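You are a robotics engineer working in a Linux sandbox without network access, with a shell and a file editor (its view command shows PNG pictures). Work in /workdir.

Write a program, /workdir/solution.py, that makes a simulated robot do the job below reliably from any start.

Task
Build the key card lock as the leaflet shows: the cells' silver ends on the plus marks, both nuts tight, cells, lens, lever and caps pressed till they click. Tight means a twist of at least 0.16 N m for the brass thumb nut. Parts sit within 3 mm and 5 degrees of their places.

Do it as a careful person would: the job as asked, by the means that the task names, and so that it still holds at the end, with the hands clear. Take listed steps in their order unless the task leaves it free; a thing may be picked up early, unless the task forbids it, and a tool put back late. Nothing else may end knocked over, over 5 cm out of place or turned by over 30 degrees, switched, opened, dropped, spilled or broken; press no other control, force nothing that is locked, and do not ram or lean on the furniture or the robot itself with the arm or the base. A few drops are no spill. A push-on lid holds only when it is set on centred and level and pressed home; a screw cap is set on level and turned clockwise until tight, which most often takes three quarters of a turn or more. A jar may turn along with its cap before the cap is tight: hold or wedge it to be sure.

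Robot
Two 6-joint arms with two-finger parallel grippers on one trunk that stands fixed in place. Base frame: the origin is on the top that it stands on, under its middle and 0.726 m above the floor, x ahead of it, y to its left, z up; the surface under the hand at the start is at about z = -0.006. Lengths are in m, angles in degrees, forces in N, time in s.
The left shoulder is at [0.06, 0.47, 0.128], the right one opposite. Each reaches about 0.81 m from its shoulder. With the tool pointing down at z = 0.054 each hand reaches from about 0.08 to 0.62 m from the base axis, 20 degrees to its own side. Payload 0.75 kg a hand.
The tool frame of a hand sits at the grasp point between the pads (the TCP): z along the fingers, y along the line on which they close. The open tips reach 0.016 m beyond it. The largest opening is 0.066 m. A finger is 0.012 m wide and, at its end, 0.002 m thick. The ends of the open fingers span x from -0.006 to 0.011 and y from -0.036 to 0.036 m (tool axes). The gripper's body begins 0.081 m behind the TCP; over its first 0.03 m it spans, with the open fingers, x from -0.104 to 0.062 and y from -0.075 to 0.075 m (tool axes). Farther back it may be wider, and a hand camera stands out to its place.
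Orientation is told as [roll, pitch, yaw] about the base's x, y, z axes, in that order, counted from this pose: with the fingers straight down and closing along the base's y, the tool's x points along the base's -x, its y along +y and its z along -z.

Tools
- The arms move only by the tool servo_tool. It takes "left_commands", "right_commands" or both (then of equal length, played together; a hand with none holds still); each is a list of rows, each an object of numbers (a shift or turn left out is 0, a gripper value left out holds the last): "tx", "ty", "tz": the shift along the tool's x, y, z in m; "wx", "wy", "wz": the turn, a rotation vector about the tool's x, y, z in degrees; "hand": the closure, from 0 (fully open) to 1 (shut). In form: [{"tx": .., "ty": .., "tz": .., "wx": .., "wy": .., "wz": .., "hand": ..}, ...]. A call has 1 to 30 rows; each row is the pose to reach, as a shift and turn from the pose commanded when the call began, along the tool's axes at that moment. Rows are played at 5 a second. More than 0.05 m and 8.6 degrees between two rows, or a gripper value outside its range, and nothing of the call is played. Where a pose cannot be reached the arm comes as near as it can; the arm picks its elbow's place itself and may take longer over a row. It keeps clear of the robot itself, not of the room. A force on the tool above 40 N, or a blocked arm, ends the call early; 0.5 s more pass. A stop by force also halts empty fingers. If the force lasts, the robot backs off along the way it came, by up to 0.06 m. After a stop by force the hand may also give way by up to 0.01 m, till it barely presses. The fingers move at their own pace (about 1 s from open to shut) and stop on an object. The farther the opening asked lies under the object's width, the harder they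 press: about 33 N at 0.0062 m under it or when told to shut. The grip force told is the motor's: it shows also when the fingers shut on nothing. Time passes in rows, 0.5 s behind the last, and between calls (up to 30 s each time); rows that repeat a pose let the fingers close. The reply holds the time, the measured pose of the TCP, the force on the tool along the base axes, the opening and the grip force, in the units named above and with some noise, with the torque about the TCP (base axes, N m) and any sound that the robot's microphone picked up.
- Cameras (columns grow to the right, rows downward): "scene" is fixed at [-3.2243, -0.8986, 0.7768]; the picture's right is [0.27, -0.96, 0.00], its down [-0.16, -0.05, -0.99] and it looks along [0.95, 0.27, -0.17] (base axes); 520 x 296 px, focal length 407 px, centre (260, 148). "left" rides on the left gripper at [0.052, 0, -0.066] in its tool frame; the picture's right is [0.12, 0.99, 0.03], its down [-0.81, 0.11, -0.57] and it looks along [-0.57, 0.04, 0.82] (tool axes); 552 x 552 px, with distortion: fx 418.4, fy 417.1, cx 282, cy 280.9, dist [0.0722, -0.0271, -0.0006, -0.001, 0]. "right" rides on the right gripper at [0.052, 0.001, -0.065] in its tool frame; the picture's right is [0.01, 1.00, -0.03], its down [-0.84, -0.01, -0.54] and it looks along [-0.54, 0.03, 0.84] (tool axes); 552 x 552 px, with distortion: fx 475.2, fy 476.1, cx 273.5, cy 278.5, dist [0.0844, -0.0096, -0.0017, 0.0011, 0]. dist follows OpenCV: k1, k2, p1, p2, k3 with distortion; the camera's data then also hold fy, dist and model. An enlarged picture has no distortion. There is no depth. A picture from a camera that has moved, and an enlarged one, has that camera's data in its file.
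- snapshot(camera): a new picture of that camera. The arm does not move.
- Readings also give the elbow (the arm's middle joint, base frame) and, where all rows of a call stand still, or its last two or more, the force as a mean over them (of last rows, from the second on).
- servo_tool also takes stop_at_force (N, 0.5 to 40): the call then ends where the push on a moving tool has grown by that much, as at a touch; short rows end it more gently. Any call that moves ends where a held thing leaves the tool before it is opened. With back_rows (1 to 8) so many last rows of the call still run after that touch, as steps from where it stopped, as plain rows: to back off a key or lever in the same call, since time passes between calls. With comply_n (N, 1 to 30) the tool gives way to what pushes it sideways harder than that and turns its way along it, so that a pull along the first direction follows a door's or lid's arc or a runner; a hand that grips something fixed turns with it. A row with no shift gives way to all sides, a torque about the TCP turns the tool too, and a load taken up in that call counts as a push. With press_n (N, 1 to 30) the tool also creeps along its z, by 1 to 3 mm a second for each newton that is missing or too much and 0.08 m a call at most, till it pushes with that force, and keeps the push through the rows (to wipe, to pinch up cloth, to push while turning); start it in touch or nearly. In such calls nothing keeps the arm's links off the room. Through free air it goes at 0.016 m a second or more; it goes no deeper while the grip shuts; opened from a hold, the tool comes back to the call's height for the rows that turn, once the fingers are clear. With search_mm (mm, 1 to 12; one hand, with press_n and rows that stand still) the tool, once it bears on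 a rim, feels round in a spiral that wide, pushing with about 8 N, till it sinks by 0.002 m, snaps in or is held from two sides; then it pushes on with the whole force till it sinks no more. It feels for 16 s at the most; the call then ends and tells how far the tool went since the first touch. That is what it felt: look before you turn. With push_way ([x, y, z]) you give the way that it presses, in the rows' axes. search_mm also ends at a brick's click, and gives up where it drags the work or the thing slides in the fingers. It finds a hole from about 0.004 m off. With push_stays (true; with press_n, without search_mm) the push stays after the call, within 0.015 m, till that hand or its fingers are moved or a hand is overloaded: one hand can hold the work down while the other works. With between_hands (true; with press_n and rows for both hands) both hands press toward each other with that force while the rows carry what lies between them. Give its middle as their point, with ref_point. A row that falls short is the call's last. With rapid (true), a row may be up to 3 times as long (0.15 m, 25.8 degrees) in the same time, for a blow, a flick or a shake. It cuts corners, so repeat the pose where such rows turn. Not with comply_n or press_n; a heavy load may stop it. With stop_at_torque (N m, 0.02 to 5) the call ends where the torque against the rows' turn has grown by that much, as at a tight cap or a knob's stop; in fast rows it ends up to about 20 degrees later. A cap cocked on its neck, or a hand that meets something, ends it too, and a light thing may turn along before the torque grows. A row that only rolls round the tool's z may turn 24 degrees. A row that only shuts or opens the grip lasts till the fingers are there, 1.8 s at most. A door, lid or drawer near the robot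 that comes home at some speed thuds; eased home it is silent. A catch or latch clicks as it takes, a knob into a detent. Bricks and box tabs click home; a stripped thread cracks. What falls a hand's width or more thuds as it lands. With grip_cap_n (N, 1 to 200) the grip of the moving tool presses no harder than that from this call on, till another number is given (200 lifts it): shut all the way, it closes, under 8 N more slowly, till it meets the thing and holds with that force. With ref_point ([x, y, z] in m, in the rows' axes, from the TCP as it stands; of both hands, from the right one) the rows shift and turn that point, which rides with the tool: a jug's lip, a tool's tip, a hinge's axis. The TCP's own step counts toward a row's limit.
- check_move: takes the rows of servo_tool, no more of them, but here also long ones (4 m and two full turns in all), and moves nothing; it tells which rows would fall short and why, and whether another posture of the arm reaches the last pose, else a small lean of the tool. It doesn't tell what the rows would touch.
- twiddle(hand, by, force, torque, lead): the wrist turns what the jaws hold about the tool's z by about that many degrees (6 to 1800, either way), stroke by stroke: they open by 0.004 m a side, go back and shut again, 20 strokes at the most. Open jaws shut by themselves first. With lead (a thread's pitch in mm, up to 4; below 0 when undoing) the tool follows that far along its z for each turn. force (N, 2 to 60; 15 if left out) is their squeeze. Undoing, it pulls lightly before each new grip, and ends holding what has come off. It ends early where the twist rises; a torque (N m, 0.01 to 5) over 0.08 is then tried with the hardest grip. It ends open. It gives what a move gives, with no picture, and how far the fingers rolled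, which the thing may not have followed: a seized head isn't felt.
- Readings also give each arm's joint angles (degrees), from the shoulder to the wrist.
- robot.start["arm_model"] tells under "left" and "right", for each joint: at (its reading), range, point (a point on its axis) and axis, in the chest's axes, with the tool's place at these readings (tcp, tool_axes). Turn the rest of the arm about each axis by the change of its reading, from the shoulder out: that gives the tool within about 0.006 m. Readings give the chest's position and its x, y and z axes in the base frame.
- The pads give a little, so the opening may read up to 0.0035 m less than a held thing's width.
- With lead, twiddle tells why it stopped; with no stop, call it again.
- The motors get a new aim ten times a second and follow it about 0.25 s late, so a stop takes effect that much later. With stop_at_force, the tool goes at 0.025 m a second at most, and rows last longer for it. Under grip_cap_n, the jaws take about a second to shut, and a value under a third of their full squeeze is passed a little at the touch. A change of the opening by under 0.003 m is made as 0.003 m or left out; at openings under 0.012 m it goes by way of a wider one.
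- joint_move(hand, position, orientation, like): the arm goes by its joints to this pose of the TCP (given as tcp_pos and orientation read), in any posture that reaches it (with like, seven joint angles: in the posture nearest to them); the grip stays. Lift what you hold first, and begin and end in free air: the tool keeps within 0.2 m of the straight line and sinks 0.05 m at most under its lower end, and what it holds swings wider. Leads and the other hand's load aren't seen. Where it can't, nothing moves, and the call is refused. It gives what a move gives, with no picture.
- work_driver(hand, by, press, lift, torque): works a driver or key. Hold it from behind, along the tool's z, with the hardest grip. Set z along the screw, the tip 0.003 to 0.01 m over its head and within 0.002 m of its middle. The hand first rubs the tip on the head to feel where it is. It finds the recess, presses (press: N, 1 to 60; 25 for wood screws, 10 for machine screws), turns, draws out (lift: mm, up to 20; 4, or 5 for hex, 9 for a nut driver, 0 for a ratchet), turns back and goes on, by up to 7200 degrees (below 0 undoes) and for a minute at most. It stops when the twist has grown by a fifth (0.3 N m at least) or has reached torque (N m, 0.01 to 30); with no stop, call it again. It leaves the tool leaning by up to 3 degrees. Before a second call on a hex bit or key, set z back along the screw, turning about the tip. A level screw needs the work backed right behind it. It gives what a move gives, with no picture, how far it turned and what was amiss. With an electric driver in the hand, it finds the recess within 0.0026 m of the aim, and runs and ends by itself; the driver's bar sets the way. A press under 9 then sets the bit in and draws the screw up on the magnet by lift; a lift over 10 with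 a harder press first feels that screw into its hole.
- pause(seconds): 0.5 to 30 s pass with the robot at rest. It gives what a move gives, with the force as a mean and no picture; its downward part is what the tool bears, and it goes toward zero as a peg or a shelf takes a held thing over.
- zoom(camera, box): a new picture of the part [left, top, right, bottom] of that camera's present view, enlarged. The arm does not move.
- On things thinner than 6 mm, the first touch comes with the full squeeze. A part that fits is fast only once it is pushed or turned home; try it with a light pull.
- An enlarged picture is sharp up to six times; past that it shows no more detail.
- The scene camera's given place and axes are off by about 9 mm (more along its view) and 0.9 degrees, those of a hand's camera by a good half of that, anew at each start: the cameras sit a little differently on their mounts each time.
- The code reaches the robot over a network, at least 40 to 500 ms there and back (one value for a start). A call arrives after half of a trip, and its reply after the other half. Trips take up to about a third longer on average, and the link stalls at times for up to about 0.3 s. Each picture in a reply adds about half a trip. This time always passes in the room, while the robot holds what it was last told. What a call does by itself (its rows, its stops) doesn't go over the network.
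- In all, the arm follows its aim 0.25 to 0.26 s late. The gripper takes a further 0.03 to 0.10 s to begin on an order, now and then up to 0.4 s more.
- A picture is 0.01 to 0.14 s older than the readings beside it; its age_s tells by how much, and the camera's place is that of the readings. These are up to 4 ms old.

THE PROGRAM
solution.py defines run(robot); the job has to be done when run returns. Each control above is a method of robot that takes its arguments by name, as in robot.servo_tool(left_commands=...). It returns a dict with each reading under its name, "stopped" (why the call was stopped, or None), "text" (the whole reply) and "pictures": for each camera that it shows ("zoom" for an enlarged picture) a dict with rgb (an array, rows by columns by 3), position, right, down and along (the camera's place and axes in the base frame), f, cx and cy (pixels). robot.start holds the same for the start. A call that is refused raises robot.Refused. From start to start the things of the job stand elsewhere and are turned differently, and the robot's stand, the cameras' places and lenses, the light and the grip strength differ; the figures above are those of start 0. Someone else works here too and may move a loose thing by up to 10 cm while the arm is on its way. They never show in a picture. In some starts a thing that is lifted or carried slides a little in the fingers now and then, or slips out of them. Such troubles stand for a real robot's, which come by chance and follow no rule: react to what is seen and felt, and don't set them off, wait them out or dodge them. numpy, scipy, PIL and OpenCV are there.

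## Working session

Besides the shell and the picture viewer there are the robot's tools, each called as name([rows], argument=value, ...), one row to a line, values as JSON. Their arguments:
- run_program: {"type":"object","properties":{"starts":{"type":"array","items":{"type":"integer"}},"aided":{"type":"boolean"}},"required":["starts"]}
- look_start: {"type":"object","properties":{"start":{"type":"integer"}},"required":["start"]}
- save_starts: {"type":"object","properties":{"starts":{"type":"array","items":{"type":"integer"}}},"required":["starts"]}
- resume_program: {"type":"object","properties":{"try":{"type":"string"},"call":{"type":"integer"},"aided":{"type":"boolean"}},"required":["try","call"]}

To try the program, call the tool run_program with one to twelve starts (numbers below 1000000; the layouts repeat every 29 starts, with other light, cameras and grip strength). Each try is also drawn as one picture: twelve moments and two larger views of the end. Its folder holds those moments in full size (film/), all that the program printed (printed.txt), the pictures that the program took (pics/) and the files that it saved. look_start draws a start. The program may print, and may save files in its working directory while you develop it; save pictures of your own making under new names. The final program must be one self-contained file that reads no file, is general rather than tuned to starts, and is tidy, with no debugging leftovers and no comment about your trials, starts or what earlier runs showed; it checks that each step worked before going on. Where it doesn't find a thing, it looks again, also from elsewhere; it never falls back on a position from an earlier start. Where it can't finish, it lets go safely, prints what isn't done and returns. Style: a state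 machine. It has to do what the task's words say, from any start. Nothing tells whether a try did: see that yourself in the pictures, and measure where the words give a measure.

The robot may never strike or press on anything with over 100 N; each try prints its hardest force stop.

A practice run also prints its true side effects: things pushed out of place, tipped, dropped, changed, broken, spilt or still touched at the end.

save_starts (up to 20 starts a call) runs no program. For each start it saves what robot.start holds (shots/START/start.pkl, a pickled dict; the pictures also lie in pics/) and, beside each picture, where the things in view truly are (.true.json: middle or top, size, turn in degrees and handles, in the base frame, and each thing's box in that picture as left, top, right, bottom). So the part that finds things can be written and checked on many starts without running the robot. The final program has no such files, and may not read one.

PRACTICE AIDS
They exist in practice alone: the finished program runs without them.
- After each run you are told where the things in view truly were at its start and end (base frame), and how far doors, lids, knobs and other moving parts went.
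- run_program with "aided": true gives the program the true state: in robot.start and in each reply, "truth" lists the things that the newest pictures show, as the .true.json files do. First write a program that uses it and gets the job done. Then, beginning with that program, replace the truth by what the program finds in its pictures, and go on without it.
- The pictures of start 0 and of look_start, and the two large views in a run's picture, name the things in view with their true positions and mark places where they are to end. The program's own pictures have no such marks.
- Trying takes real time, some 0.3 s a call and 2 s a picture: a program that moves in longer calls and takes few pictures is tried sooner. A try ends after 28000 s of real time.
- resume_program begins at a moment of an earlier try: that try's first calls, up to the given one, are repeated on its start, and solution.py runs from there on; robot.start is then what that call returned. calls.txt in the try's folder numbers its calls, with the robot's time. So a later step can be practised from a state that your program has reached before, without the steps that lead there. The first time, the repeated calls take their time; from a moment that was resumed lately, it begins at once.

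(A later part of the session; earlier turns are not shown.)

```bash
cd /workdir; cat src/80_job.py | head -520
```

```text
# ---------------------------------------------------------------- the job

class State(enum.Enum):
    FIND_LOCK, CALIBRATE, SURVEY, CHOOSE, SEARCH, HUNT, SIGHT, INSPECT, PICK, SET_DOWN = range(10)
    CARRY, LINE_UP, PUSH, PRESS, TIGHTEN, CHECK, REGRIP, RECOVER, FINISH, DONE = range(10, 20)


# Views of the lock: place along it, distance, and the tool's yaw, pitch and roll.
LOCK_VIEWS = ((110, 255, 0, 10, 0), (120, 195, -75, 0, 0), (90, 225, -130, 25, 0), (80, 185, -20, 25, -20),
              (110, 215, 60, 5, -15), (120, 175, 10, -10, 10), (50, 165, -30, 0, 0))
SURVEY_POINTS = ((40, 170), (130, 20), (380, 60), (280, 230), (530, 260), (560, 450), (380, 560), (150, 600),
                 (300, 400), (130, 320))
MOST_SETBACKS = 14
ROUGHLY, CLOSELY = spread(2, 1.5, 0.3, 0.4), spread(0.3, 0.3, 0.1, 0.1)
NUT_TORQUE = 0.22
SHAKE = [DEG * np.array([0, 0, 0, 0.5 * np.cos(a), 0.6 * np.sin(a), 0.6 * np.cos(1.7 * a)]) for a in np.arange(6) * 1.3]


@dataclass
class Effort:
    """What has been tried for the present seat, and the places that are still to be looked at."""
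    setbacks: int = 0
    detours: int = 0
    searches: int = 0
    misses: int = 0
    flaws: int = 0
    fallen: bool = False
    leads: list = field(default_factory=list)
    visited: list = field(default_factory=list)


class Job:
    """The state machine. Each state is a method that returns the next state."""

    def __init__(self, robot):
        self.robot = robot
        self.arms = left, right = [Arm(robot, name) for name in ("left", "right")]
        self.arm, left.other, right.other = left, right, left
        self.calibration = self.scene = self.seat = self.move = None
        self.held = self.lock = self.goal = None
        self.views, self.effort = [], Effort()

    def run(self, state=State.FIND_LOCK):
        while state is not State.DONE and self.effort.setbacks < MOST_SETBACKS + 5:
            note(state, self)
            try:
                state = getattr(self, state.name.lower())()
            except (Setback, self.robot.Refused) as setback:
                note("SETBACK", setback)
                print(f"{state.name.lower()}: {setback}")
                self.effort.setbacks += 1
                state = State.RECOVER
        undone = [seat.kind.name for seat in self.scene.seats if not seat.done] if self.scene else ["all parts"]
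        print(f"Not fitted: {', '.join(undone)}." if undone else "The lock is built.")

    # Getting about.

    def load(self):
        """Points of the held part in the tool's frame."""
        if self.held is None:
            return np.zeros((0, 3))
        shape = self.move.thing.kind.shape
        return apply(self.held, np.r_[shape.points[::10], shape.core[:20]])

    def park(self, arm):
        self.travel(arm, tool_pose((250, 440 * arm.side, 230), 0))

    def use(self, arm):
        """Makes this the working arm, with the other one out of its way."""
        if arm is not self.arm:
            self.park(self.arm)
            self.arm = arm

    def travel(self, arm, T):
        q = arm.reach(T)
        stops = plan_route(self.scene, arm, q, self.load()) if self.scene else [q]
        if self.held is not None:
            return arm.ease(stops)
        for a, b in itertools.pairwise([arm.q, *stops]):
            for here in np.linspace(a, b, 2 + int(abs(b[0] - a[0]) / 1.3))[1:]:
                arm.swing(here)

    def visit(self, arm, poses):
        """A picture from the first of the poses that the arm can take with room to spare, or None."""
        for T in poses:
            q = arm.joints_for(T)
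            if q is None or q[2] < 12 * DEG or self.scene and room_cost(self.scene, arm, q, WIDEST, margin=12) > 2:
                continue
            try:
                self.travel(arm, T)
            except self.robot.Refused:
                continue
            if arm.gap < 55:
                arm.fingers(WIDEST)
            return arm.look()
        return None

    def obscured(self, arm, T, point):
        """Whether something stands between the point and the camera at this pose of the tool."""
        eye = (T @ arm.mount)[:3, 3]
        sight = as_balls(np.linspace(point + 35 * unit(eye - point), eye, 20))
        return self.scene.clearance(sight, None, 6) < 6 or not arm.sees_past(T, point)

    def look_at(self, point, distance, turned=0.0, unlike=()):
        """A picture of a point, by the nearer arm if it can, from another side than some earlier views."""
        sides = [unit(view.camera[:3, 3] - point) for view in unlike]
        for arm in sorted(self.arms, key=lambda arm: norm(arm.shoulder - point) - 80 * (arm is self.arm)):
            poses = [arm.gaze(point, part * distance, arm.bearing(point) + turned + arm.side * yaw * DEG, pitch * DEG)
                     for part in (1, 0.85, 1.3) for yaw in (0, 60, -60, 110, -110) for pitch in (10, 0, 22, -12, -25)]
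            poses = [T for T in poses if posture_cost(arm, T) < 12
                     and all(unit((T @ arm.mount)[:3, 3] - point) @ side < np.cos(40 * DEG) for side in sides)]
            if poses:
                self.use(arm)
                if view := self.visit(arm, sorted(poses, key=lambda T: self.obscured(arm, T, point))):
                    return view
        return None

    def look_round(self, point, distance, count, turned=0.0):
        """Up to count pictures of a point from different sides."""
        views = []
        while len(views) < count and (view := self.look_at(point, distance, turned, views)):
            views.append(view)
        return views

    # Getting to know the arms and the table.

    def find_lock(self):
        """Each arm looks at the middle of the table."""
        shape, self.views, self.calibration = lock_shape(), [], None
        for arm in self.arms:
            self.park(arm)
        for arm in self.arms[::-1]:
            self.use(arm)
            for x, y in ((270, 20), (240, 100 * arm.side), (330, 60 * arm.side)):
                view = self.visit(arm, [arm.gaze((x, y, 0), far, 0, 22 * DEG, -24 * DEG * arm.side) for far in (440, 400)])
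                if view is None:
                    continue
                arm.register(view, 25)
                fits = []
                for z in (5, 25, 45):
                    poses = [inv(view.camera) @ pose(rot(Z * yaw * DEG), (x, y, z)) for yaw in range(-126, -53, 3)]
                    fits += [view.fit(shape, view.slid(T, offset), spread(20, 20, 4, 5), 16)
                             for _, T, offset in view.search(shape, poses, 200, 8, 3, most=400)]
                fit = max(fits, key=lambda fit: fit.score)
                note("  lock", fit.score)
                if fit.score > 0.38:
                    T = view.camera @ fit.T
                    self.calibration = self.calibration or Calibration(self.arms, pose(rot(Z * yaw_of(T)), (*T[:2, 3], 26)))
                    self.calibration.add(arm, fit, view.q)
                    self.calibration.refine()
                    self.views.append((arm, view))
                    break
            else:
                raise Setback("the lock is not in sight")
        return State.CALIBRATE

    def calibrate(self):
        """Each arm looks at the lock from many sides and at its own fingers."""
        known, shape = self.calibration, lock_shape()
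        for arm in self.arms:
            self.use(arm)
            s, sightings = arm.side, 0
            for x, distance, yaw, pitch, roll in LOCK_VIEWS:
                view = self.visit(arm, [arm.gaze(apply(known.lock, (-s * (x + more), 0, 10)), distance,
                                                 s * yaw * DEG, pitch * DEG, s * roll * DEG) for more in (0, 30, 60)])
                if view is None:
                    continue
                arm.register(view, 20)
                T = inv(view.camera) @ known.lock
                T[:3, 3] /= known.scale
                poses = [shift(z=z) @ turn(Z * a * DEG) @ T for a in (-2, 0, 2) for z in (-8, 0, 8)]
                fit = max((view.fit(shape, view.swung(T, offset), spread(10, 10, 3, 3))
                           for _, T, offset in view.search(shape, poses, 60, most=300)), key=lambda fit: fit.score)
                note("  lock", fit.score, known.scale)
                if fit.score > 0.33:
                    known.add(arm, fit, view.q)
                    self.views.append((arm, view))
                    sightings += 1
            if sightings < 4:
                raise Setback("the lock was seen too seldom")
            self.travel(arm, tool_pose((330, s * 330, 200), 0))
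            for gap in (42, 58):
                arm.fingers(gap)
                self.sight_fingers(arm)
        known.refine()
        for arm, view in self.views:
            arm.register(view)
        note("  calibration", known.values)
        self.scene = Scene(known.lock, known.scale, [self.bay_turn(bay) for bay in BAYS])
        return State.SURVEY

    def sight_fingers(self, arm):
        view, shape = arm.look(), finger_shape(arm.gap)
        view.blocked[:] = 0
        found = view.search(shape, [shift(z=z) @ inv(arm.mount) for z in (-6, -3, 0, 3, 6)], 30, keep=4)
        fit = max((view.fit(shape, shift(*offset / view.focal * 85) @ T, spread(4, 4, 1, 1)) for _, T, offset in found),
                  key=lambda fit: fit.score)
        note("  fingers", fit.score, twist_of(arm.mount @ fit.T) / spread(1, 1, 1, 1))
        if fit.score > 0.55:
            self.calibration.add(arm, fit)

    def bay_turn(self, bay):
        """How a cell is turned in this bay, by which end has the red plus mark."""
        patch = np.array(list(itertools.product(np.linspace(-3, 3, 7), np.linspace(-3, 3, 7), [2.3]))) + (*bay, 0)
        ends = [apply(self.calibration.lock, self.calibration.scale * (patch + x * X)) for x in (13.7, -13.7)]
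        redder = sum(np.subtract(*(np.percentile(view.colours(end)[:, 0], 85) for end in ends))
                     for _, view in self.views if view.sees(np.vstack(ends)).all())
        note("  bay", redder)
        return 0.0 if redder >= 0 else np.pi

    def survey(self):
        """Looks over the whole table."""
        scene, views = self.scene, []
        scene.find_leaflet([view for _, view in self.views])
        for arm in self.arms[::-1]:
            self.use(arm)
            arm.fingers(WIDEST)
            point = apply(scene.lock, (0, 240, 60))
            views.append(self.visit(arm, [arm.gaze(point, far, -arm.side * yaw * DEG, -15 * DEG)
                                          for far in (520, 470) for yaw in (22, 35, 48)]))
            views += [self.look_at(np.array([x, arm.side * y, scene.table]), 360) for x, y in SURVEY_POINTS]
        views = [view for view in views if view]
        overviews = [view for _, view in self.views[:2]]
        scene.find_leaflet(views + overviews)
        scene.find_cartons(views)
        scene.find_cover(overviews + views[:1], scene.lock @ shift(y=140), 100)
        for view in views:
            scene.scan(view)
        self.views = []
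        return State.CHOOSE

    # Finding and fetching the next part.

    def choose(self):
        """Takes the next seat in the leaflet's order and plans the carry of a part for it."""
        scene = self.scene
        seat = next((seat for seat in scene.seats if not seat.done), None)
        if seat is None:
            return State.FINISH
        if seat is not self.seat:
            self.seat, self.effort = seat, Effort()
            for arm in self.arms:
                arm.shunned.clear()
        effort, self.move = self.effort, Move(200)
        for thing in scene.named(seat.kind.name):
            doubt = 150 * max(0.58 - thing.score, 0)
            trusted = thing.sure or not thing.kind.scattered or thing.examined and (thing.score > 0.5 or not effort.leads)
            if (thing.perched if effort.fallen else trusted) and doubt + 4 < self.move.cost:
                move = plan_move(scene, self.arms, thing, seat, 14 + 8 * min(effort.detours, 3))
                move.cost += doubt
                self.move = min(self.move, move, key=price)
        note("  plan", seat.kind.name, self.move)
        if self.move.arm is None:
            return State.HUNT if effort.fallen else State.SEARCH
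        return State.SIGHT if self.move.seat and seat.kind.name == "cover" else State.INSPECT

    def search(self):
        """Looks closely at what may be the part, then where it may have gone, then over the table from other sides."""
        scene, kind, effort = self.scene, self.seat.kind, self.effort
        doubtful = [thing for thing in scene.things if thing.kind.scattered and not thing.sure and not thing.examined
                    and (thing.kind is kind or not effort.leads)
                    and all(norm(thing.place - place) > 20 for place in effort.visited)]
        focus = max(doubtful, key=lambda thing: thing.guesses.get(kind, [0])[0], default=None)
        if focus:
            focus.examined = True
            effort.visited.append(focus.place)
        elif not effort.leads:
            self.widen_search()
            if effort.fallen:
                return State.HUNT
        point = np.r_[focus.place[:2] if focus else effort.leads.pop(0), scene.table]
        if view := self.look_at(point, 220 if focus else 300, (0, 35, -35)[effort.searches] * DEG):
            scene.scan(view, focus)
            if kind.name == "cover":
                scene.find_cover([view], pose(scene.lock[:3, :3], point), 200)
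        return State.CHOOSE

    def widen_search(self):
        """Notes to look over the whole table once more; after two such rounds the part is taken to have tumbled."""
        effort, side = self.effort, self.arm.side
        effort.searches, effort.visited = effort.searches + 1, []
        effort.fallen |= effort.searches > 2
        aside = 40 * (effort.searches - 1) * np.array([-1, (-1) ** effort.searches])
        effort.leads = [thing.place[:2] for thing in self.scene.things if self.seat.kind in thing.guesses]
        effort.leads += [(x, way * y) + aside for way in (side, -side) for x, y in SURVEY_POINTS]

    def hunt(self):
        """Looks for a fallen part from several sides, first from afar and then closely."""
        scene, kind, effort = self.scene, self.seat.kind, self.effort
        if not effort.leads:
            if effort.searches > 1:
                return State.FINISH
            self.widen_search()
        point = np.r_[effort.leads.pop(0), scene.table + 15]
        scene.things = [thing for thing in scene.things if not thing.perched
                        and (thing.kind is not kind or thing.sure or norm(thing.place - point) > 30)]
        for distance, count, enough in ((250, 3, 0.3), (160, 4, 0.4)):
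            views = self.look_round(point, distance, count, 20 * DEG * effort.setbacks)
            hunt = Hunt(scene, views, kind, point)
            merit, T = hunt.best(hunt.places() if distance > 200 else [point]) if views else (0, None)
            if merit < enough:
                return State.HUNT
            point = apply(T, kind.shape.middle)
        inward = min((arm.shoulder - point for arm in self.arms), key=norm)
        if kind.reversible and T[:3, 2] @ (3 * Z + unit(inward)) < 0:
            T = T @ turn(np.pi * X, np.mean(kind.shape.bounds, 0))
        scene.expect(kind, T, perched=True)
        return State.CHOOSE

    def lose(self, *places, fallen=True):
        """Forgets the part that was being fetched, and notes to look for it at these places and round the first."""
        effort, self.held, self.seat.found = self.effort, None, None
        self.scene.things = [thing for thing in self.scene.things if thing is not self.move.thing]
        effort.searches, effort.visited, effort.fallen = 0, [], fallen and self.seat.kind.name != "cover"
        rings = ((160, 6), (320, 10)) if fallen else ((90, 4),)
        around = [places[0] + far * rot(Z * k * TURN / count) @ X for far, count in rings for k in range(count)]
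        effort.leads = [place[:2] for place in (*places, *around) if self.scene.inland(place) > -40]

    def sight(self):
        """The held cover will fill the picture, so the empty hand sights the lock from where it will put it."""
        arm = self.move.arm
        self.use(arm)
        tool = shift(z=self.seat.depth) @ self.move.target.T @ self.move.grip.T
        self.travel(arm, shift(z=40) @ tool)
        arm.fingers(WIDEST)
        if not self.move.thing.perched:
            arm.glide(shift(z=5) @ tool)
        self.locate(arm.look())
        return State.INSPECT

    def inspect(self):
        """Takes a close look at the part from above its grip, and goes on if the plan still holds."""
        scene, move = self.scene, self.move
        arm, thing, kind = move.arm, move.thing, move.thing.kind
        self.use(arm)
        self.travel(arm, arm.backed(move.source.T @ move.grip.T, HOVER))
        if arm.gap < max(45, move.source.gap - 2):
            arm.fingers(max(50, move.source.gap))
        view = arm.look()
        if kind.name == "cover" or thing.perched:
            screens = scene.screens(view, thing.place, 200, thing)
            score, thing.T = view.track(kind.shape, thing.T, level(thing.T), spread(4, 1.5, 0.4, 1), screens, 30)
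            seen = score > (0.28 if thing.perched else 0.35)
        else:
            scene.scan(view, min(scene.things, key=lambda other: norm(other.place - thing.place) + 20 * (not other.kind.scattered)))
            seen = thing in scene.things
        if not seen:
            self.lose(thing.place, fallen=thing.perched)
            raise Setback(f"the {kind.name} is not where it was")
        T = kind.nearest(thing.T, move.source.T)
        moved = twist_of(inv(move.source.T) @ T)
        note("  seen", thing.kind.name, thing.score, moved / spread(1, 1, 1, 1))
        thing.examined = True
        if thing.kind is kind and norm(moved[:3]) < 20 and norm(moved[3:]) < 20 * DEG:
            hold = Station(scene, thing, T).room(arm, move.grip, T)
            if hold.cost + posture_cost(arm, T @ move.grip.T) < (1.3 + self.effort.setbacks) * (move.source.cost + 6):
                move.source = hold
                return State.PICK
        raise Setback(f"the {kind.name} needs another grip")

    def pick(self):
        """Grips the part, lifts it, and sees how it lies in the fingers."""
        move, arm = self.move, self.arm
        thing, kind, grip = move.thing, move.thing.kind, move.grip
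        arm.fingers(move.source.gap)
        arm.glide(arm.backed(move.source.T @ grip.T, 22))
        view = arm.look()
        sigma = spread(2, 1, 0.5, 0.5 if kind.name == "cover" else 2)
        score, T = view.track(kind.shape, move.source.T, level(thing.T), sigma, self.scene.screens(view, thing.place, 25, thing))
        note("  close", score, twist_of(inv(move.source.T) @ T) / spread(1, 1, 1, 1))
        if score < 0.25:
            raise Setback(f"the {kind.name} has moved")
        thing.T, tool = T, T @ grip.T
        arm.approach(tool, PAD, move.source.gap - grip.width < 12 or kind.name == "nut")
        arm.fingers(0)
        self.held = inv(arm.tool) @ T
        note("  gripped", arm.gap, grip.width, twist_of(self.held @ grip.T) / spread(1, 1, 1, 1), arm.force)
        self.held = squeezed(self.held, grip)
        if not grip.width - 5 < arm.gap < grip.width + 4:
            self.held = None
            arm.fingers(move.source.gap)
            raise Setback(f"the fingers missed the {kind.name}")
        self.scene.things.remove(thing)
        arm.rise(48)
        self.watch_load(arm.look())
        return State.CARRY if move.seat else State.SET_DOWN

    def watch_load(self, view):
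        """Makes sure that the part is still held, and notes how."""
        kind, arm = self.move.thing.kind, self.arm
        if arm.gap < self.move.grip.width - 5:
            raise Setback(f"the {kind.name} slipped out")
        sigma = np.array([1.5, 0.4, 1.0, 0.7 * DEG, 2.5 * DEG, 2.5 * DEG])
        score, T = view.track(kind.shape, arm.tool @ self.held, arm.tool @ shift(*PAD), sigma, reach=25)
        held = kind.nearest(inv(arm.tool) @ T, self.held)
        note("  held", score, arm.gap, twist_of(held @ self.move.grip.T) / spread(1, 1, 1, 1))
        if score > 0.25:
            self.held = held

    def let_go(self):
        self.held = None
        self.arm.fingers(self.move.target.gap)

    def set_down(self):
        """Puts the part on the table, to take it again in another way."""
        move, arm = self.move, self.arm
        T = move.target.T
        self.travel(arm, shift(z=40) @ T @ inv(self.held))
        self.watch_load(arm.look())
        tool = T @ inv(self.held)
        arm.glide(shift(z=3) @ tool)
        arm.land(PAD, apply(tool, PAD)[2] - 1, 1.0)
        note("  down", twist_of(inv(tool) @ arm.tool) / spread(1, 1, 1, 1), arm.force)
        if move.grip.tipped is not None and T[2, 2] > 0.9:
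            T = T @ inv(move.grip.tipped)
        if move.thing.perched:
            self.lose(T[:3, 3])
        else:
            self.scene.expect(move.thing.kind, T)
        self.let_go()
        arm.glide(shift(*-arm.tool[:3, 2] * (28, 28, 16)) @ arm.tool)
        arm.rise(35)
        self.effort.detours += 1
        return State.CHOOSE

    # Fitting it.

    def locate(self, view, again=False):
        """Notes the lock's pose and the seat's as this picture shows them; again, if the arm has hardly moved."""
        scene, seat, host = self.scene, self.seat, self.seat.host
        lock, sigma, reach = (self.lock, CLOSELY, 0) if again else (scene.lock, ROUGHLY, 12)
        screens = [(thing.kind.shape, thing.T) for thing in scene.things if thing.perched]
        screens += [] if self.held is None else [(seat.kind.shape, self.arm.tool @ self.held)]
        screens += [] if seat.found is None else [(seat.kind.shape, lock @ seat.found)]
        score, lock = view.track(scene.built(seat), lock, lock @ seat.T, sigma, screens, reach)
        if score < 0.25:
            raise Setback("the lock is not seen as expected")
        shape, found, meant = (host.kind.shape, host.found, host.T) if host else (scene.body, np.eye(4), np.eye(4))
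        screens += [(other, lock @ inv(scene.lock) @ T) for other, T in scene.assembly(seat) if other is not shape]
        mouth = seat.T[:3, 3] + seat.depth * Z
        wobble = 1.5 if seat.kind.name == "lever" and not again else 0.1
        fine, T = view.track(shape, lock @ found, lock @ shift(*mouth), spread(0.5 + wobble, 0.2, wobble, 0.2), screens)
        T = T if fine > 0.25 else lock @ found
        if host:
            host.found = inv(lock) @ T
        aside = apply(T @ inv(meant), mouth) - apply(lock, mouth)
        note("  located", score, fine, apply(lock, mouth) - apply(scene.lock, mouth), aside)
        self.lock, self.goal = lock, shift(*aside[:2]) @ lock @ inv(scene.lock) @ self.move.target.T

    def carry(self):
        """Brings the part over its seat, so that the camera sees both."""
        arm, blind = self.arm, self.seat.kind.name == "cover"
        above = shift(z=self.seat.depth + (42 if blind else 28)) @ self.move.target.T @ inv(self.held)
        asides = (T for T in (above @ shift(x) for x in (-25, -15, -7) if not blind)
                  if posture_cost(arm, T) < posture_cost(arm, above) + 8
                  and room_cost(self.scene, arm, arm.reach(T), arm.gap, margin=5) < 2)
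        self.travel(arm, next(asides, above))
        view = arm.look()
        self.watch_load(view)
        if not blind:
            self.locate(view)
        return State.LINE_UP

    def line_up(self):
        """Lines the part up with its seat by sight and lowers it on to it; after misses, a little to the side."""
        arm, seat, blind = self.arm, self.seat, self.seat.kind.name == "cover"
        arm.glide(shift(z=seat.depth + 5) @ self.goal @ inv(self.held))
        view = arm.look()
        self.watch_load(view)
        if not blind:
            self.locate(view, again=True)
        k = max(self.effort.misses - 1, 0) % 8
        tool = shift(*0.7 * k ** 0.5 * rot(2.4 * k * Z) @ X + seat.depth * Z) @ self.goal @ inv(self.held)
        point, keyed = self.held[:3, 3], len(seat.kind.yaws(1)) > 1
        arm.trim(tool, point, 0.35, (0.12 if blind else 0.7) * DEG if keyed else np.inf)
        arm.sounds = ""
        arm.land(point, apply(tool, point)[2] - 1, 1.0)
        return State.PUSH

    def push(self):
        """Pushes the part down while shaking it, harder and harder, till it clicks or is home."""
        arm, seat = self.arm, self.seat
        tool, point = self.goal @ inv(self.held), self.held[:3, 3]
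        most, home, entered = {"click": (32, -3.5, 3), "thread": (8, 8, 9), "": (10, 1, 3)}[seat.fastening]
        seat.found, force, last = seat.T, 2.0, np.inf
        while True:
            miss = apply(arm.tool, point) - apply(tool, point)
            note("  push", force, miss, rotvec(arm.tool @ inv(tool)) / DEG, arm.force, arm.gap)
            seat.fastened |= "snap" in arm.sounds
            force = force + 2 + force / 3 if last - miss[2] < 1 else force if last - miss[2] < 2 else 2.0
            if seat.fastened or miss[2] < home or force > most:
                break
            last = miss[2]
            arm.bear(shift(z=max(miss[2] - (2 if force > 2 else 5), -0.5)) @ tool, point, force, SHAKE * (force > 2))
        if not seat.fastened and miss[2] > entered:
            seat.found = None
            arm.relax()
            self.effort.misses += 1
            if self.effort.misses % 4 == 0:
                raise Setback(f"the {seat.kind.name} does not enter its seat")
            return State.LINE_UP
        arm.relax()
        self.let_go()
        arm.rise(40)
        if seat.fastened or not seat.fastening:
            return State.CHECK
        return State.TIGHTEN if seat.fastening == "thread" else State.PRESS

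    def press(self):
        """Presses with the fingertips on a part that has not clicked in the grip; the lever is first drawn true."""
        seat = self.seat
        tops = [seat.T @ tool_pose(seat.kind.shape.bounds[1] * Z, yaw) @ shift(*-TIP) for yaw in (0, np.pi)]
        arm, top = min(itertools.product(self.arms, tops), key=lambda way: posture_cost(way[0], self.lock @ way[1]))
        self.use(arm)
        self.travel(arm, shift(z=40) @ self.scene.lock @ top)
        arm.fingers(50)
        score, found, _ = self.measure(arm.look())
        if score < 0.3:
            return State.CHECK
        tool, arm.sounds = self.lock @ top, ""
```

```bash
cd /workdir; sed -n 520,700p src/80_job.py; cat src/70_plan.py
```

```text
        tool, arm.sounds = self.lock @ top, ""
        aside = apply(self.lock @ found @ inv(seat.T) @ top, TIP) - apply(tool, TIP)
        arm.fingers(5 if seat.kind.name == "cell" else 12.5)
        arm.approach(shift(*aside + 6 * Z) @ tool, TIP, True)
        arm.land(TIP, apply(tool, TIP)[2] + aside[2] - 1, 2.0)
        for _ in range(4 * (seat.kind.name == "lever")):
            arm.bear(tool, TIP, 2, SHAKE)
            askew = yaw_of(self.measure(arm.look())[1])
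            note("  askew", askew / DEG, arm.force)
            if abs(askew) < 1.2 * DEG or "snap" in arm.sounds:
                break
            tool = tool @ turn(Z * 1.2 * askew, TIP)
        for force in (4, 8, 15, 22, 27, 31, 35):
            arm.bear(tool, TIP, force, SHAKE)
            note("  press", force, apply(arm.tool, TIP) - apply(tool, TIP), arm.force)
            if "snap" in arm.sounds:
                break
        seat.fastened = "snap" in arm.sounds
        arm.relax()
        arm.rise(40)
        return State.CHECK

    def tighten(self):
        """Runs the nut down with the wrist, stroke by stroke, and twists it till the torque shows that it is tight."""
        stud, width, point, ends = self.move.target.T[:3, 3], self.move.grip.width, TIP * Z, np.array([-162, 162]) * DEG
        arm = min(self.arms, key=lambda arm: norm(arm.shoulder - stud))
        self.use(arm)
        self.travel(arm, tool_pose(stud + 65 * Z, arm.bearing(stud)))
        arm.fingers(width + 12)
        self.locate(arm.look())
        height, stopped, arm.sounds = 7.5, False, ""
        for _ in range(10):
            arm.roll(ends[0])
            tool = tool_pose(self.goal[:3, 3] + height * Z + point, yaw_of(arm.tool) + np.pi)
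            if norm((apply(tool, point) - apply(arm.tool, point)) * (1, 1, 0.6)) > 1.5:
                arm.approach(tool, point, True)
            arm.fingers(0 if stopped else width - 4)
            if arm.squeeze < 3 or arm.gap < width - 6:
                raise Setback("the fingers missed the nut")
            if stopped and arm.roll(arm.aim[5] + 30 * DEG, 1.5, NUT_TORQUE):
                self.seat.fastened = "crack" not in arm.sounds
                note("  tight", arm.q[5] / DEG, arm.sounds)
                break
            if height > 4:
                height -= 1
                arm.land(point, apply(arm.tool, point)[2] - 1)
            stopped = arm.roll(ends[1], 12, 0.1)
            note("  stroke", stopped, arm.q[5] / DEG, apply(arm.tool, point) - self.goal[:3, 3], arm.reply[f"{arm.name}_ft_torque"], arm.force, arm.gap, arm.squeeze)
            arm.fingers(width + 9)
        arm.fingers(width + 9)
        arm.rise(40)
        return State.CHECK

    def measure(self, view):
        """The score of the fitted part in a picture, its pose in the lock, and the line of sight to it."""
        scene, seat = self.scene, self.seat
        self.locate(view)
        meant = self.lock @ seat.T
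        screens = [(shape, self.lock @ inv(scene.lock) @ T) for shape, T in scene.assembly(seat)]
        starts = [shift(z=z) for z in np.arange(0, seat.depth + 2, 4)]
        starts += [shift(z=droop / 4) @ turn(X * droop * DEG, -13 * Z) for droop in (5, 9, 13) if seat.kind.name == "lever"]
        tried = [view.track(seat.kind.shape, meant @ start, meant, spread(1, 1.5, 2, 3), screens) for start in starts]
        score, T = max(tried, key=lambda found: found[0] + 0.04 * (found is tried[0]))
        T = seat.kind.nearest(T, meant)
        if seat.kind.name == "cell" and scene.reversed(view, T):
            T = T @ turn(Z * np.pi)
        note("  measured", score, twist_of(inv(meant) @ T) / spread(1, 1, 1, 1))
        return score, inv(self.lock) @ T, unit((inv(meant) @ view.camera)[:3, 3])

    def check(self):
        """Measures from two sides how the part sits."""
        seat, kind, middle, effort = self.seat, self.seat.kind, self.seat.kind.shape.middle, self.effort
        point = apply(self.scene.lock @ seat.T, middle)
        found = [self.measure(view) for view in self.look_round(point, 175, 2, 25 * DEG * effort.flaws)]
        if not found:
            raise Setback(f"the {kind.name} cannot be looked at")
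        score, T, _ = max(found, key=first)
        found = [(inv(seat.T) @ T, np.eye(3) - 0.97 * np.outer(sight, sight)) for part, T, sight in found if part > 0.65 * score]
        miss = np.linalg.solve(sum(across for _, across in found) + 0.04 * np.eye(3),
                               sum(across @ (apply(off, middle) - middle) for off, across in found))
        turned = min((rotvec(off) for off, _ in found), key=norm)
        note("  sits", kind.name, score, miss, turned / DEG, seat.fastened)
        error = max(norm(miss) / 2.6, norm(turned) / (4.5 * DEG))
        if score > 0.3 and seat.fastened == bool(seat.fastening) and error < (1.4 if seat.fastened and effort.flaws else 1):
            seat.done, seat.found = True, seat.T
            return State.CHOOSE
        effort.flaws += 1
        if effort.flaws > 7:
            return State.FINISH
        if effort.flaws < 1 + (score < 0.3 or error < 1.5 and not seat.fastening) + 2 * seat.fastened:
            return State.CHECK
        seat.fastened = False
        if score < 0.3:
            self.lose(point)
        elif seat.fastening == "thread" and norm(miss[:2]) < 2:
            return State.TIGHTEN
        elif miss[2] < seat.depth - 2 and norm(turned) < 12 * DEG and effort.flaws % 2:
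            seat.found = T
            return State.REGRIP
        else:
            self.lose(point)
            self.scene.expect(kind, self.lock @ T, perched=True)
        return State.CHOOSE

    def regrip(self):
        """Takes hold of a part that is in its seat but not home."""
        arm, move, seat = self.move.arm, self.move, self.seat
        self.use(arm)
        self.travel(arm, shift(z=HOVER) @ move.target.T @ move.grip.T)
        arm.fingers(move.target.gap)
        self.locate(arm.look())
        T = seat.kind.nearest(self.lock @ seat.found, self.goal)
        arm.glide(shift(z=15) @ T @ move.grip.T)
        arm.approach(T @ move.grip.T, PAD, True)
        arm.fingers(0)
        self.held, arm.sounds = squeezed(inv(arm.tool) @ T, move.grip), ""
        self.watch_load(arm.look())
        return State.PUSH

    # Trouble, and the end.

    def recover(self):
        """Gets the arm into free air and picks the job up again."""
        arm, move, effort = self.arm, self.move, self.effort
        way = np.array([arm.tool[:3, 3], arm.true_pose(arm.before)[:3, 3]])
        seated = self.seat is not None and self.seat.found is not None and not self.seat.done
        if seated:
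            self.held = None
            self.seat.fastened |= self.seat.fastening == "click" and "snap" in arm.sounds
        elif self.held is not None:
            arm.fingers(0)
            if arm.gap < move.grip.width - 5:
                self.lose(*np.linspace(*way, 1 + int(norm(way[1] - way[0]) / 90)))
        if self.held is None and arm.squeeze > 3:
            arm.fingers(arm.gap + 9)
        if arm.tool[2, 3] < 130:
            arm.rise(30)
        if self.held is not None:
            self.watch_load(arm.look())
            if effort.setbacks >= MOST_SETBACKS or effort.setbacks % 3 == 0 and move.thing.kind.rests and not move.thing.perched:
                move.seat, move.target = None, move.source
            return State.CARRY if move.seat else State.SET_DOWN
        if effort.setbacks >= MOST_SETBACKS:
            return State.FINISH
        if self.scene is None:
            return State.FIND_LOCK
        return State.SURVEY if self.views else State.CHECK if seated else State.CHOOSE

    def finish(self):
        """Clears the hands."""
        self.park(self.arm)
        return State.DONE


def run(robot):
    cv2.setNumThreads(1)
    Job(robot).run()
# ---------------------------------------------------------------- planning

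HOVER = 55.0


@dataclass
class Hold:
    """How a grip is taken at one place: what it costs, the part's pose, and how far the fingers open there."""
    cost: float = np.inf
    T: np.ndarray = None
    gap: float = 0.0


@dataclass
class Move:
    """One carry of a thing, either to its seat or to another place on the table."""
    cost: float = np.inf
    arm: Arm = None
    grip: Grip = None
    source: Hold = None
    target: Hold = None
    thing: Thing = None
    seat: Seat = None


def excess(value, limit, scale):
    return (max(value - limit, 0) / scale) ** 2


def posture_cost(arm, T):
    """How awkward a pose of the tool is for the arm."""
    q = arm.solve(T)
    if q is None:
        return np.inf
    q = q - DEG * arm.errors[:6]
    if np.any(q < JOINT_RANGE[0] + 4 * DEG) or np.any(q > JOINT_RANGE[1] - 4 * DEG):
        return np.inf
    _, _, elbow, twist, wrist, roll = np.abs(q) / DEG
    shunned = sum(25 * np.exp(-excess(norm(q - other), 0, 15 * DEG)) for other in arm.shunned)
    return (excess(45, elbow, 10) + excess(elbow, 150, 8) + excess(twist, 60, 20) + excess(35, wrist, 8)
            + excess(roll, 152, 6) + shunned)


def room_cost(scene, arm, q, gap, without=None, margin=0.0):
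    """How cramped the arm is at these readings."""
    balls = arm.balls(q, gap)
    own_room = arm.own_room(q, balls)
    balls[:, 3] += margin + 6 * (balls[:, 3] > 10)
    above = (balls[:, 2] - balls[:, 3]).min() - scene.table
    return excess(5, scene.clearance(balls, without, 5), 2) + excess(0, above, 1) + excess(12, own_room, 2)


class Station:
    """A thing at one pose, and the best way to take each grip on it there."""

    def __init__(self, scene, thing, T, seat=None):
        self.scene, self.thing, self.seat = scene, thing, seat
        self.poses = [T @ likeness for likeness in thing.kind.likenesses()]
        self.postures, self.hold = functools.cache(self.postures), functools.cache(self.hold)

    def tips(self, grip):
        return grip.tipped is not None and self.poses[0][2, 2] > 0.9

    def postures(self, arm, grip):
        found, height = [(np.inf, None)], self.seat.depth + 30 if self.seat else HOVER
        for T in self.poses:
            T = T @ grip.tipped if self.tips(grip) else T
            tool = T @ grip.T
            lean = np.pi - tilt_of(tool)
            if lean < 58 * DEG and (grip.fits or not self.seat):
                found.append(((lean / (10 * DEG)) ** 1.5 + 8 * abs(tool[2, 1]) + posture_cost(arm, tool)
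                              + 0.3 * posture_cost(arm, shift(z=height) @ tool), T))
        return sorted(found, key=first)

    def room(self, arm, grip, T):
        """The best opening of the fingers for a grip at one pose."""
        q, best = arm.joints_for(T @ grip.T), Hold()
        for side, cost in ((3.5, 0), (2, 1)) if self.seat else ((7, 0), (4.5, 1.5), (2.5, 5)):
            if q is not None and cost < best.cost:
                gap = min(grip.width + 2 * side, WIDEST)
                cost += room_cost(self.scene, arm, q, gap, self.thing)
                best = Hold(cost, T, gap) if cost < best.cost else best
        above = arm.backed(T @ grip.T, HOVER)
        sight = as_balls(np.linspace(apply(T @ grip.T, PAD), (above @ arm.mount)[:3, 3], 12)[1:])
        best.cost += 6 * (self.scene.clearance(sight, self.thing, 2) < 2)
        if (q := arm.joints_for(above)) is not None:
            best.cost += room_cost(self.scene, arm, q, 60, self.thing, 4)
        return best

    def hold(self, arm, grip):
        best = Hold()
        for cost, T in self.postures(arm, grip):
            if cost < best.cost:
                hold = self.room(arm, grip, T)
                hold.cost += cost
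                best = min(best, hold, key=price)
        return best


def best_move(arms, source, target, bound=np.inf):
    """The cheapest way from one station to another, if there is one below the bound."""
    best = Move(bound)
    for grip, arm in itertools.product(source.thing.grips, arms):
        if (not source.tips(grip) and grip.cost + source.postures(arm, grip)[0][0] < best.cost
                and grip.cost + source.postures(arm, grip)[0][0] + target.postures(arm, grip)[0][0] < best.cost):
            holds = source.hold(arm, grip), target.hold(arm, grip)
            cost = grip.cost + holds[0].cost + holds[1].cost
            best = min(best, Move(cost, arm, grip, *holds, source.thing, target.seat), key=price)
    return best if best.arm else Move()


def free_places(scene, arms, thing, rest):
    """Stations on the table where the thing could be put down with room all round, and that an arm reaches well."""
    grid = np.array([(x, y, scene.table + 12) for x in range(70, 481, 20) for y in range(-440, 441, 20)])
    room = np.minimum(scene.room(grid, 110, thing), scene.inland(grid))
    left, right = (np.abs(norm(grid[:, :2] - arm.shoulder[:2], axis=1) - 350) for arm in arms)
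    for far in (np.maximum(left, right), *((left, right) if thing.place[1] > 0 else (right, left))):
        worth = room - np.square(np.maximum(far - 100, 0) / 14)
        for _ in range(2):
            point = grid[np.argmax(worth)]
            worth[norm(grid - point, axis=1) < 90] = -np.inf
            for yaw in thing.kind.yaws(45 * DEG) if rest[2, 2] > 0.9 else np.arange(0, TURN, 45 * DEG):
                T = pose(rot(Z * yaw), (*point[:2], scene.table)) @ rest
                if scene.clearance(as_balls(apply(T, thing.kind.shape.core)), thing) > 15:
                    yield Station(scene, thing, T)


def plan_move(scene, arms, thing, seat, detour_cost):
    """The next carry that gets the thing to its seat: straight there, or first to a place for another grip."""

    def via(source, layers, bound):
        if not layers:
            return best_move(arms, source, target, bound)
        best = Move()
        for stop in layers[0]:
            move = best_move(arms, source, stop, bound - detour_cost * len(layers))
            if move.arm:
                move.cost += detour_cost + via(stop, layers[1:], bound - move.cost - detour_cost).cost
                best = min(best, move, key=price)
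                bound = min(bound, best.cost - 1.5)
        return best

    kind, layers = thing.kind, []
    start, target = Station(scene, thing, thing.T), Station(scene, thing, scene.lock @ seat.T, seat)
    chosen = via(start, layers, np.inf)
    rests = [rest for rest in kind.rests if rest is kind.rests[0] or rest[2, :3] @ thing.T[2, :3] > 0.8]
    if kind.odd_grips and kind.axis[2]:
        rests += [kind.lying(angle) for angle in (np.pi / 2, np.pi) if tilt_of(thing.T) > angle - 40 * DEG]
    for rest in rests:
        if chosen.cost > detour_cost * (len(layers) + 1):
            layers.insert(0, list(free_places(scene, arms, thing, rest)))
            chosen = min(chosen, via(start, layers, chosen.cost), key=price)
    return chosen


def raised(arm, q, height):
    """Readings that put the tool higher up, and nearer to the shoulder where it must be."""
    T = arm.true_pose(q)
    inward = unit((arm.shoulder - T[:3, 3]) * (1, 1, 0))
    for pull in (0, 40, -40, 90, -90, 160):
        there = shift(*pull * inward + height * Z) @ T
        if posture_cost(arm, there) < 12 and (found := arm.joints_for(there)) is not None:
            return found
    return tucked(q)


def tucked(q):
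    """Readings with the hand drawn in high above the table, on the same side and with the same roll."""
    return np.r_[q[0], np.array([-20, 105, 0, 95]) * DEG, q[5]]


def plan_route(scene, arm, q, load):
    """Readings to pass on the way to q, such that the arm and its load (points of the tool) keep clear of things."""

    def clearance(q):
        own = arm.balls(q, arm.gap)
        balls = np.r_[own, as_balls(apply(arm.true_pose(q), load))]
        return min(scene.clearance(balls, None, 25), (balls[:, 2] - balls[:, 3]).min() - scene.table, arm.own_room(q, own) + 8)

    def length(a, b):
        return norm((b - a) * (500, 500, 400, 250, 250, 180))

    def way(a, b):
        """Readings on the way, each also as they may be when the laden shoulder falls behind the other joints."""
        path = np.linspace(a, b, 3 + int(length(a, b) / 25))[1:]
        behind = np.clip(np.minimum(a[1] - path[:, 1], 2 * (path[:, 1] - b[1])), 0, 3 * DEG * max(arm.loads(a)[1] - 6, 0))
        return [[here] + [here + lag * SHOULDER] * int(lag > 0) for here, lag in zip(path, behind)]

    def routes():
        yield []
        for height in (50, 110, 190):
            ends = [raised(arm, end, height) for end in (arm.q, q)]
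            yield from (ends[:1], ends[1:], ends)
            yield [ends[0], tucked(arm.q), tucked(q), ends[1]]

    start, end, best = clearance(arm.q), clearance(q), (-np.inf, [])
    for route in routes():
        stops = [arm.q, *route, q]
        path = [here for a, b in itertools.pairwise(stops) for here in way(a, b)]
        spare = np.inf
        for k, here in enumerate(path):
            spare = min(spare, min(map(clearance, here)) - min(18, start - 2 + 2 * k, end - 2 + 2 * (len(path) - k - 2)))
            if spare < best[0]:
                break
        best = max(best, (spare, stops), key=first)
        if spare > 0:
            break
    note("   route", len(best[1]) - 2, best[0])
    return best[1][1:]
```

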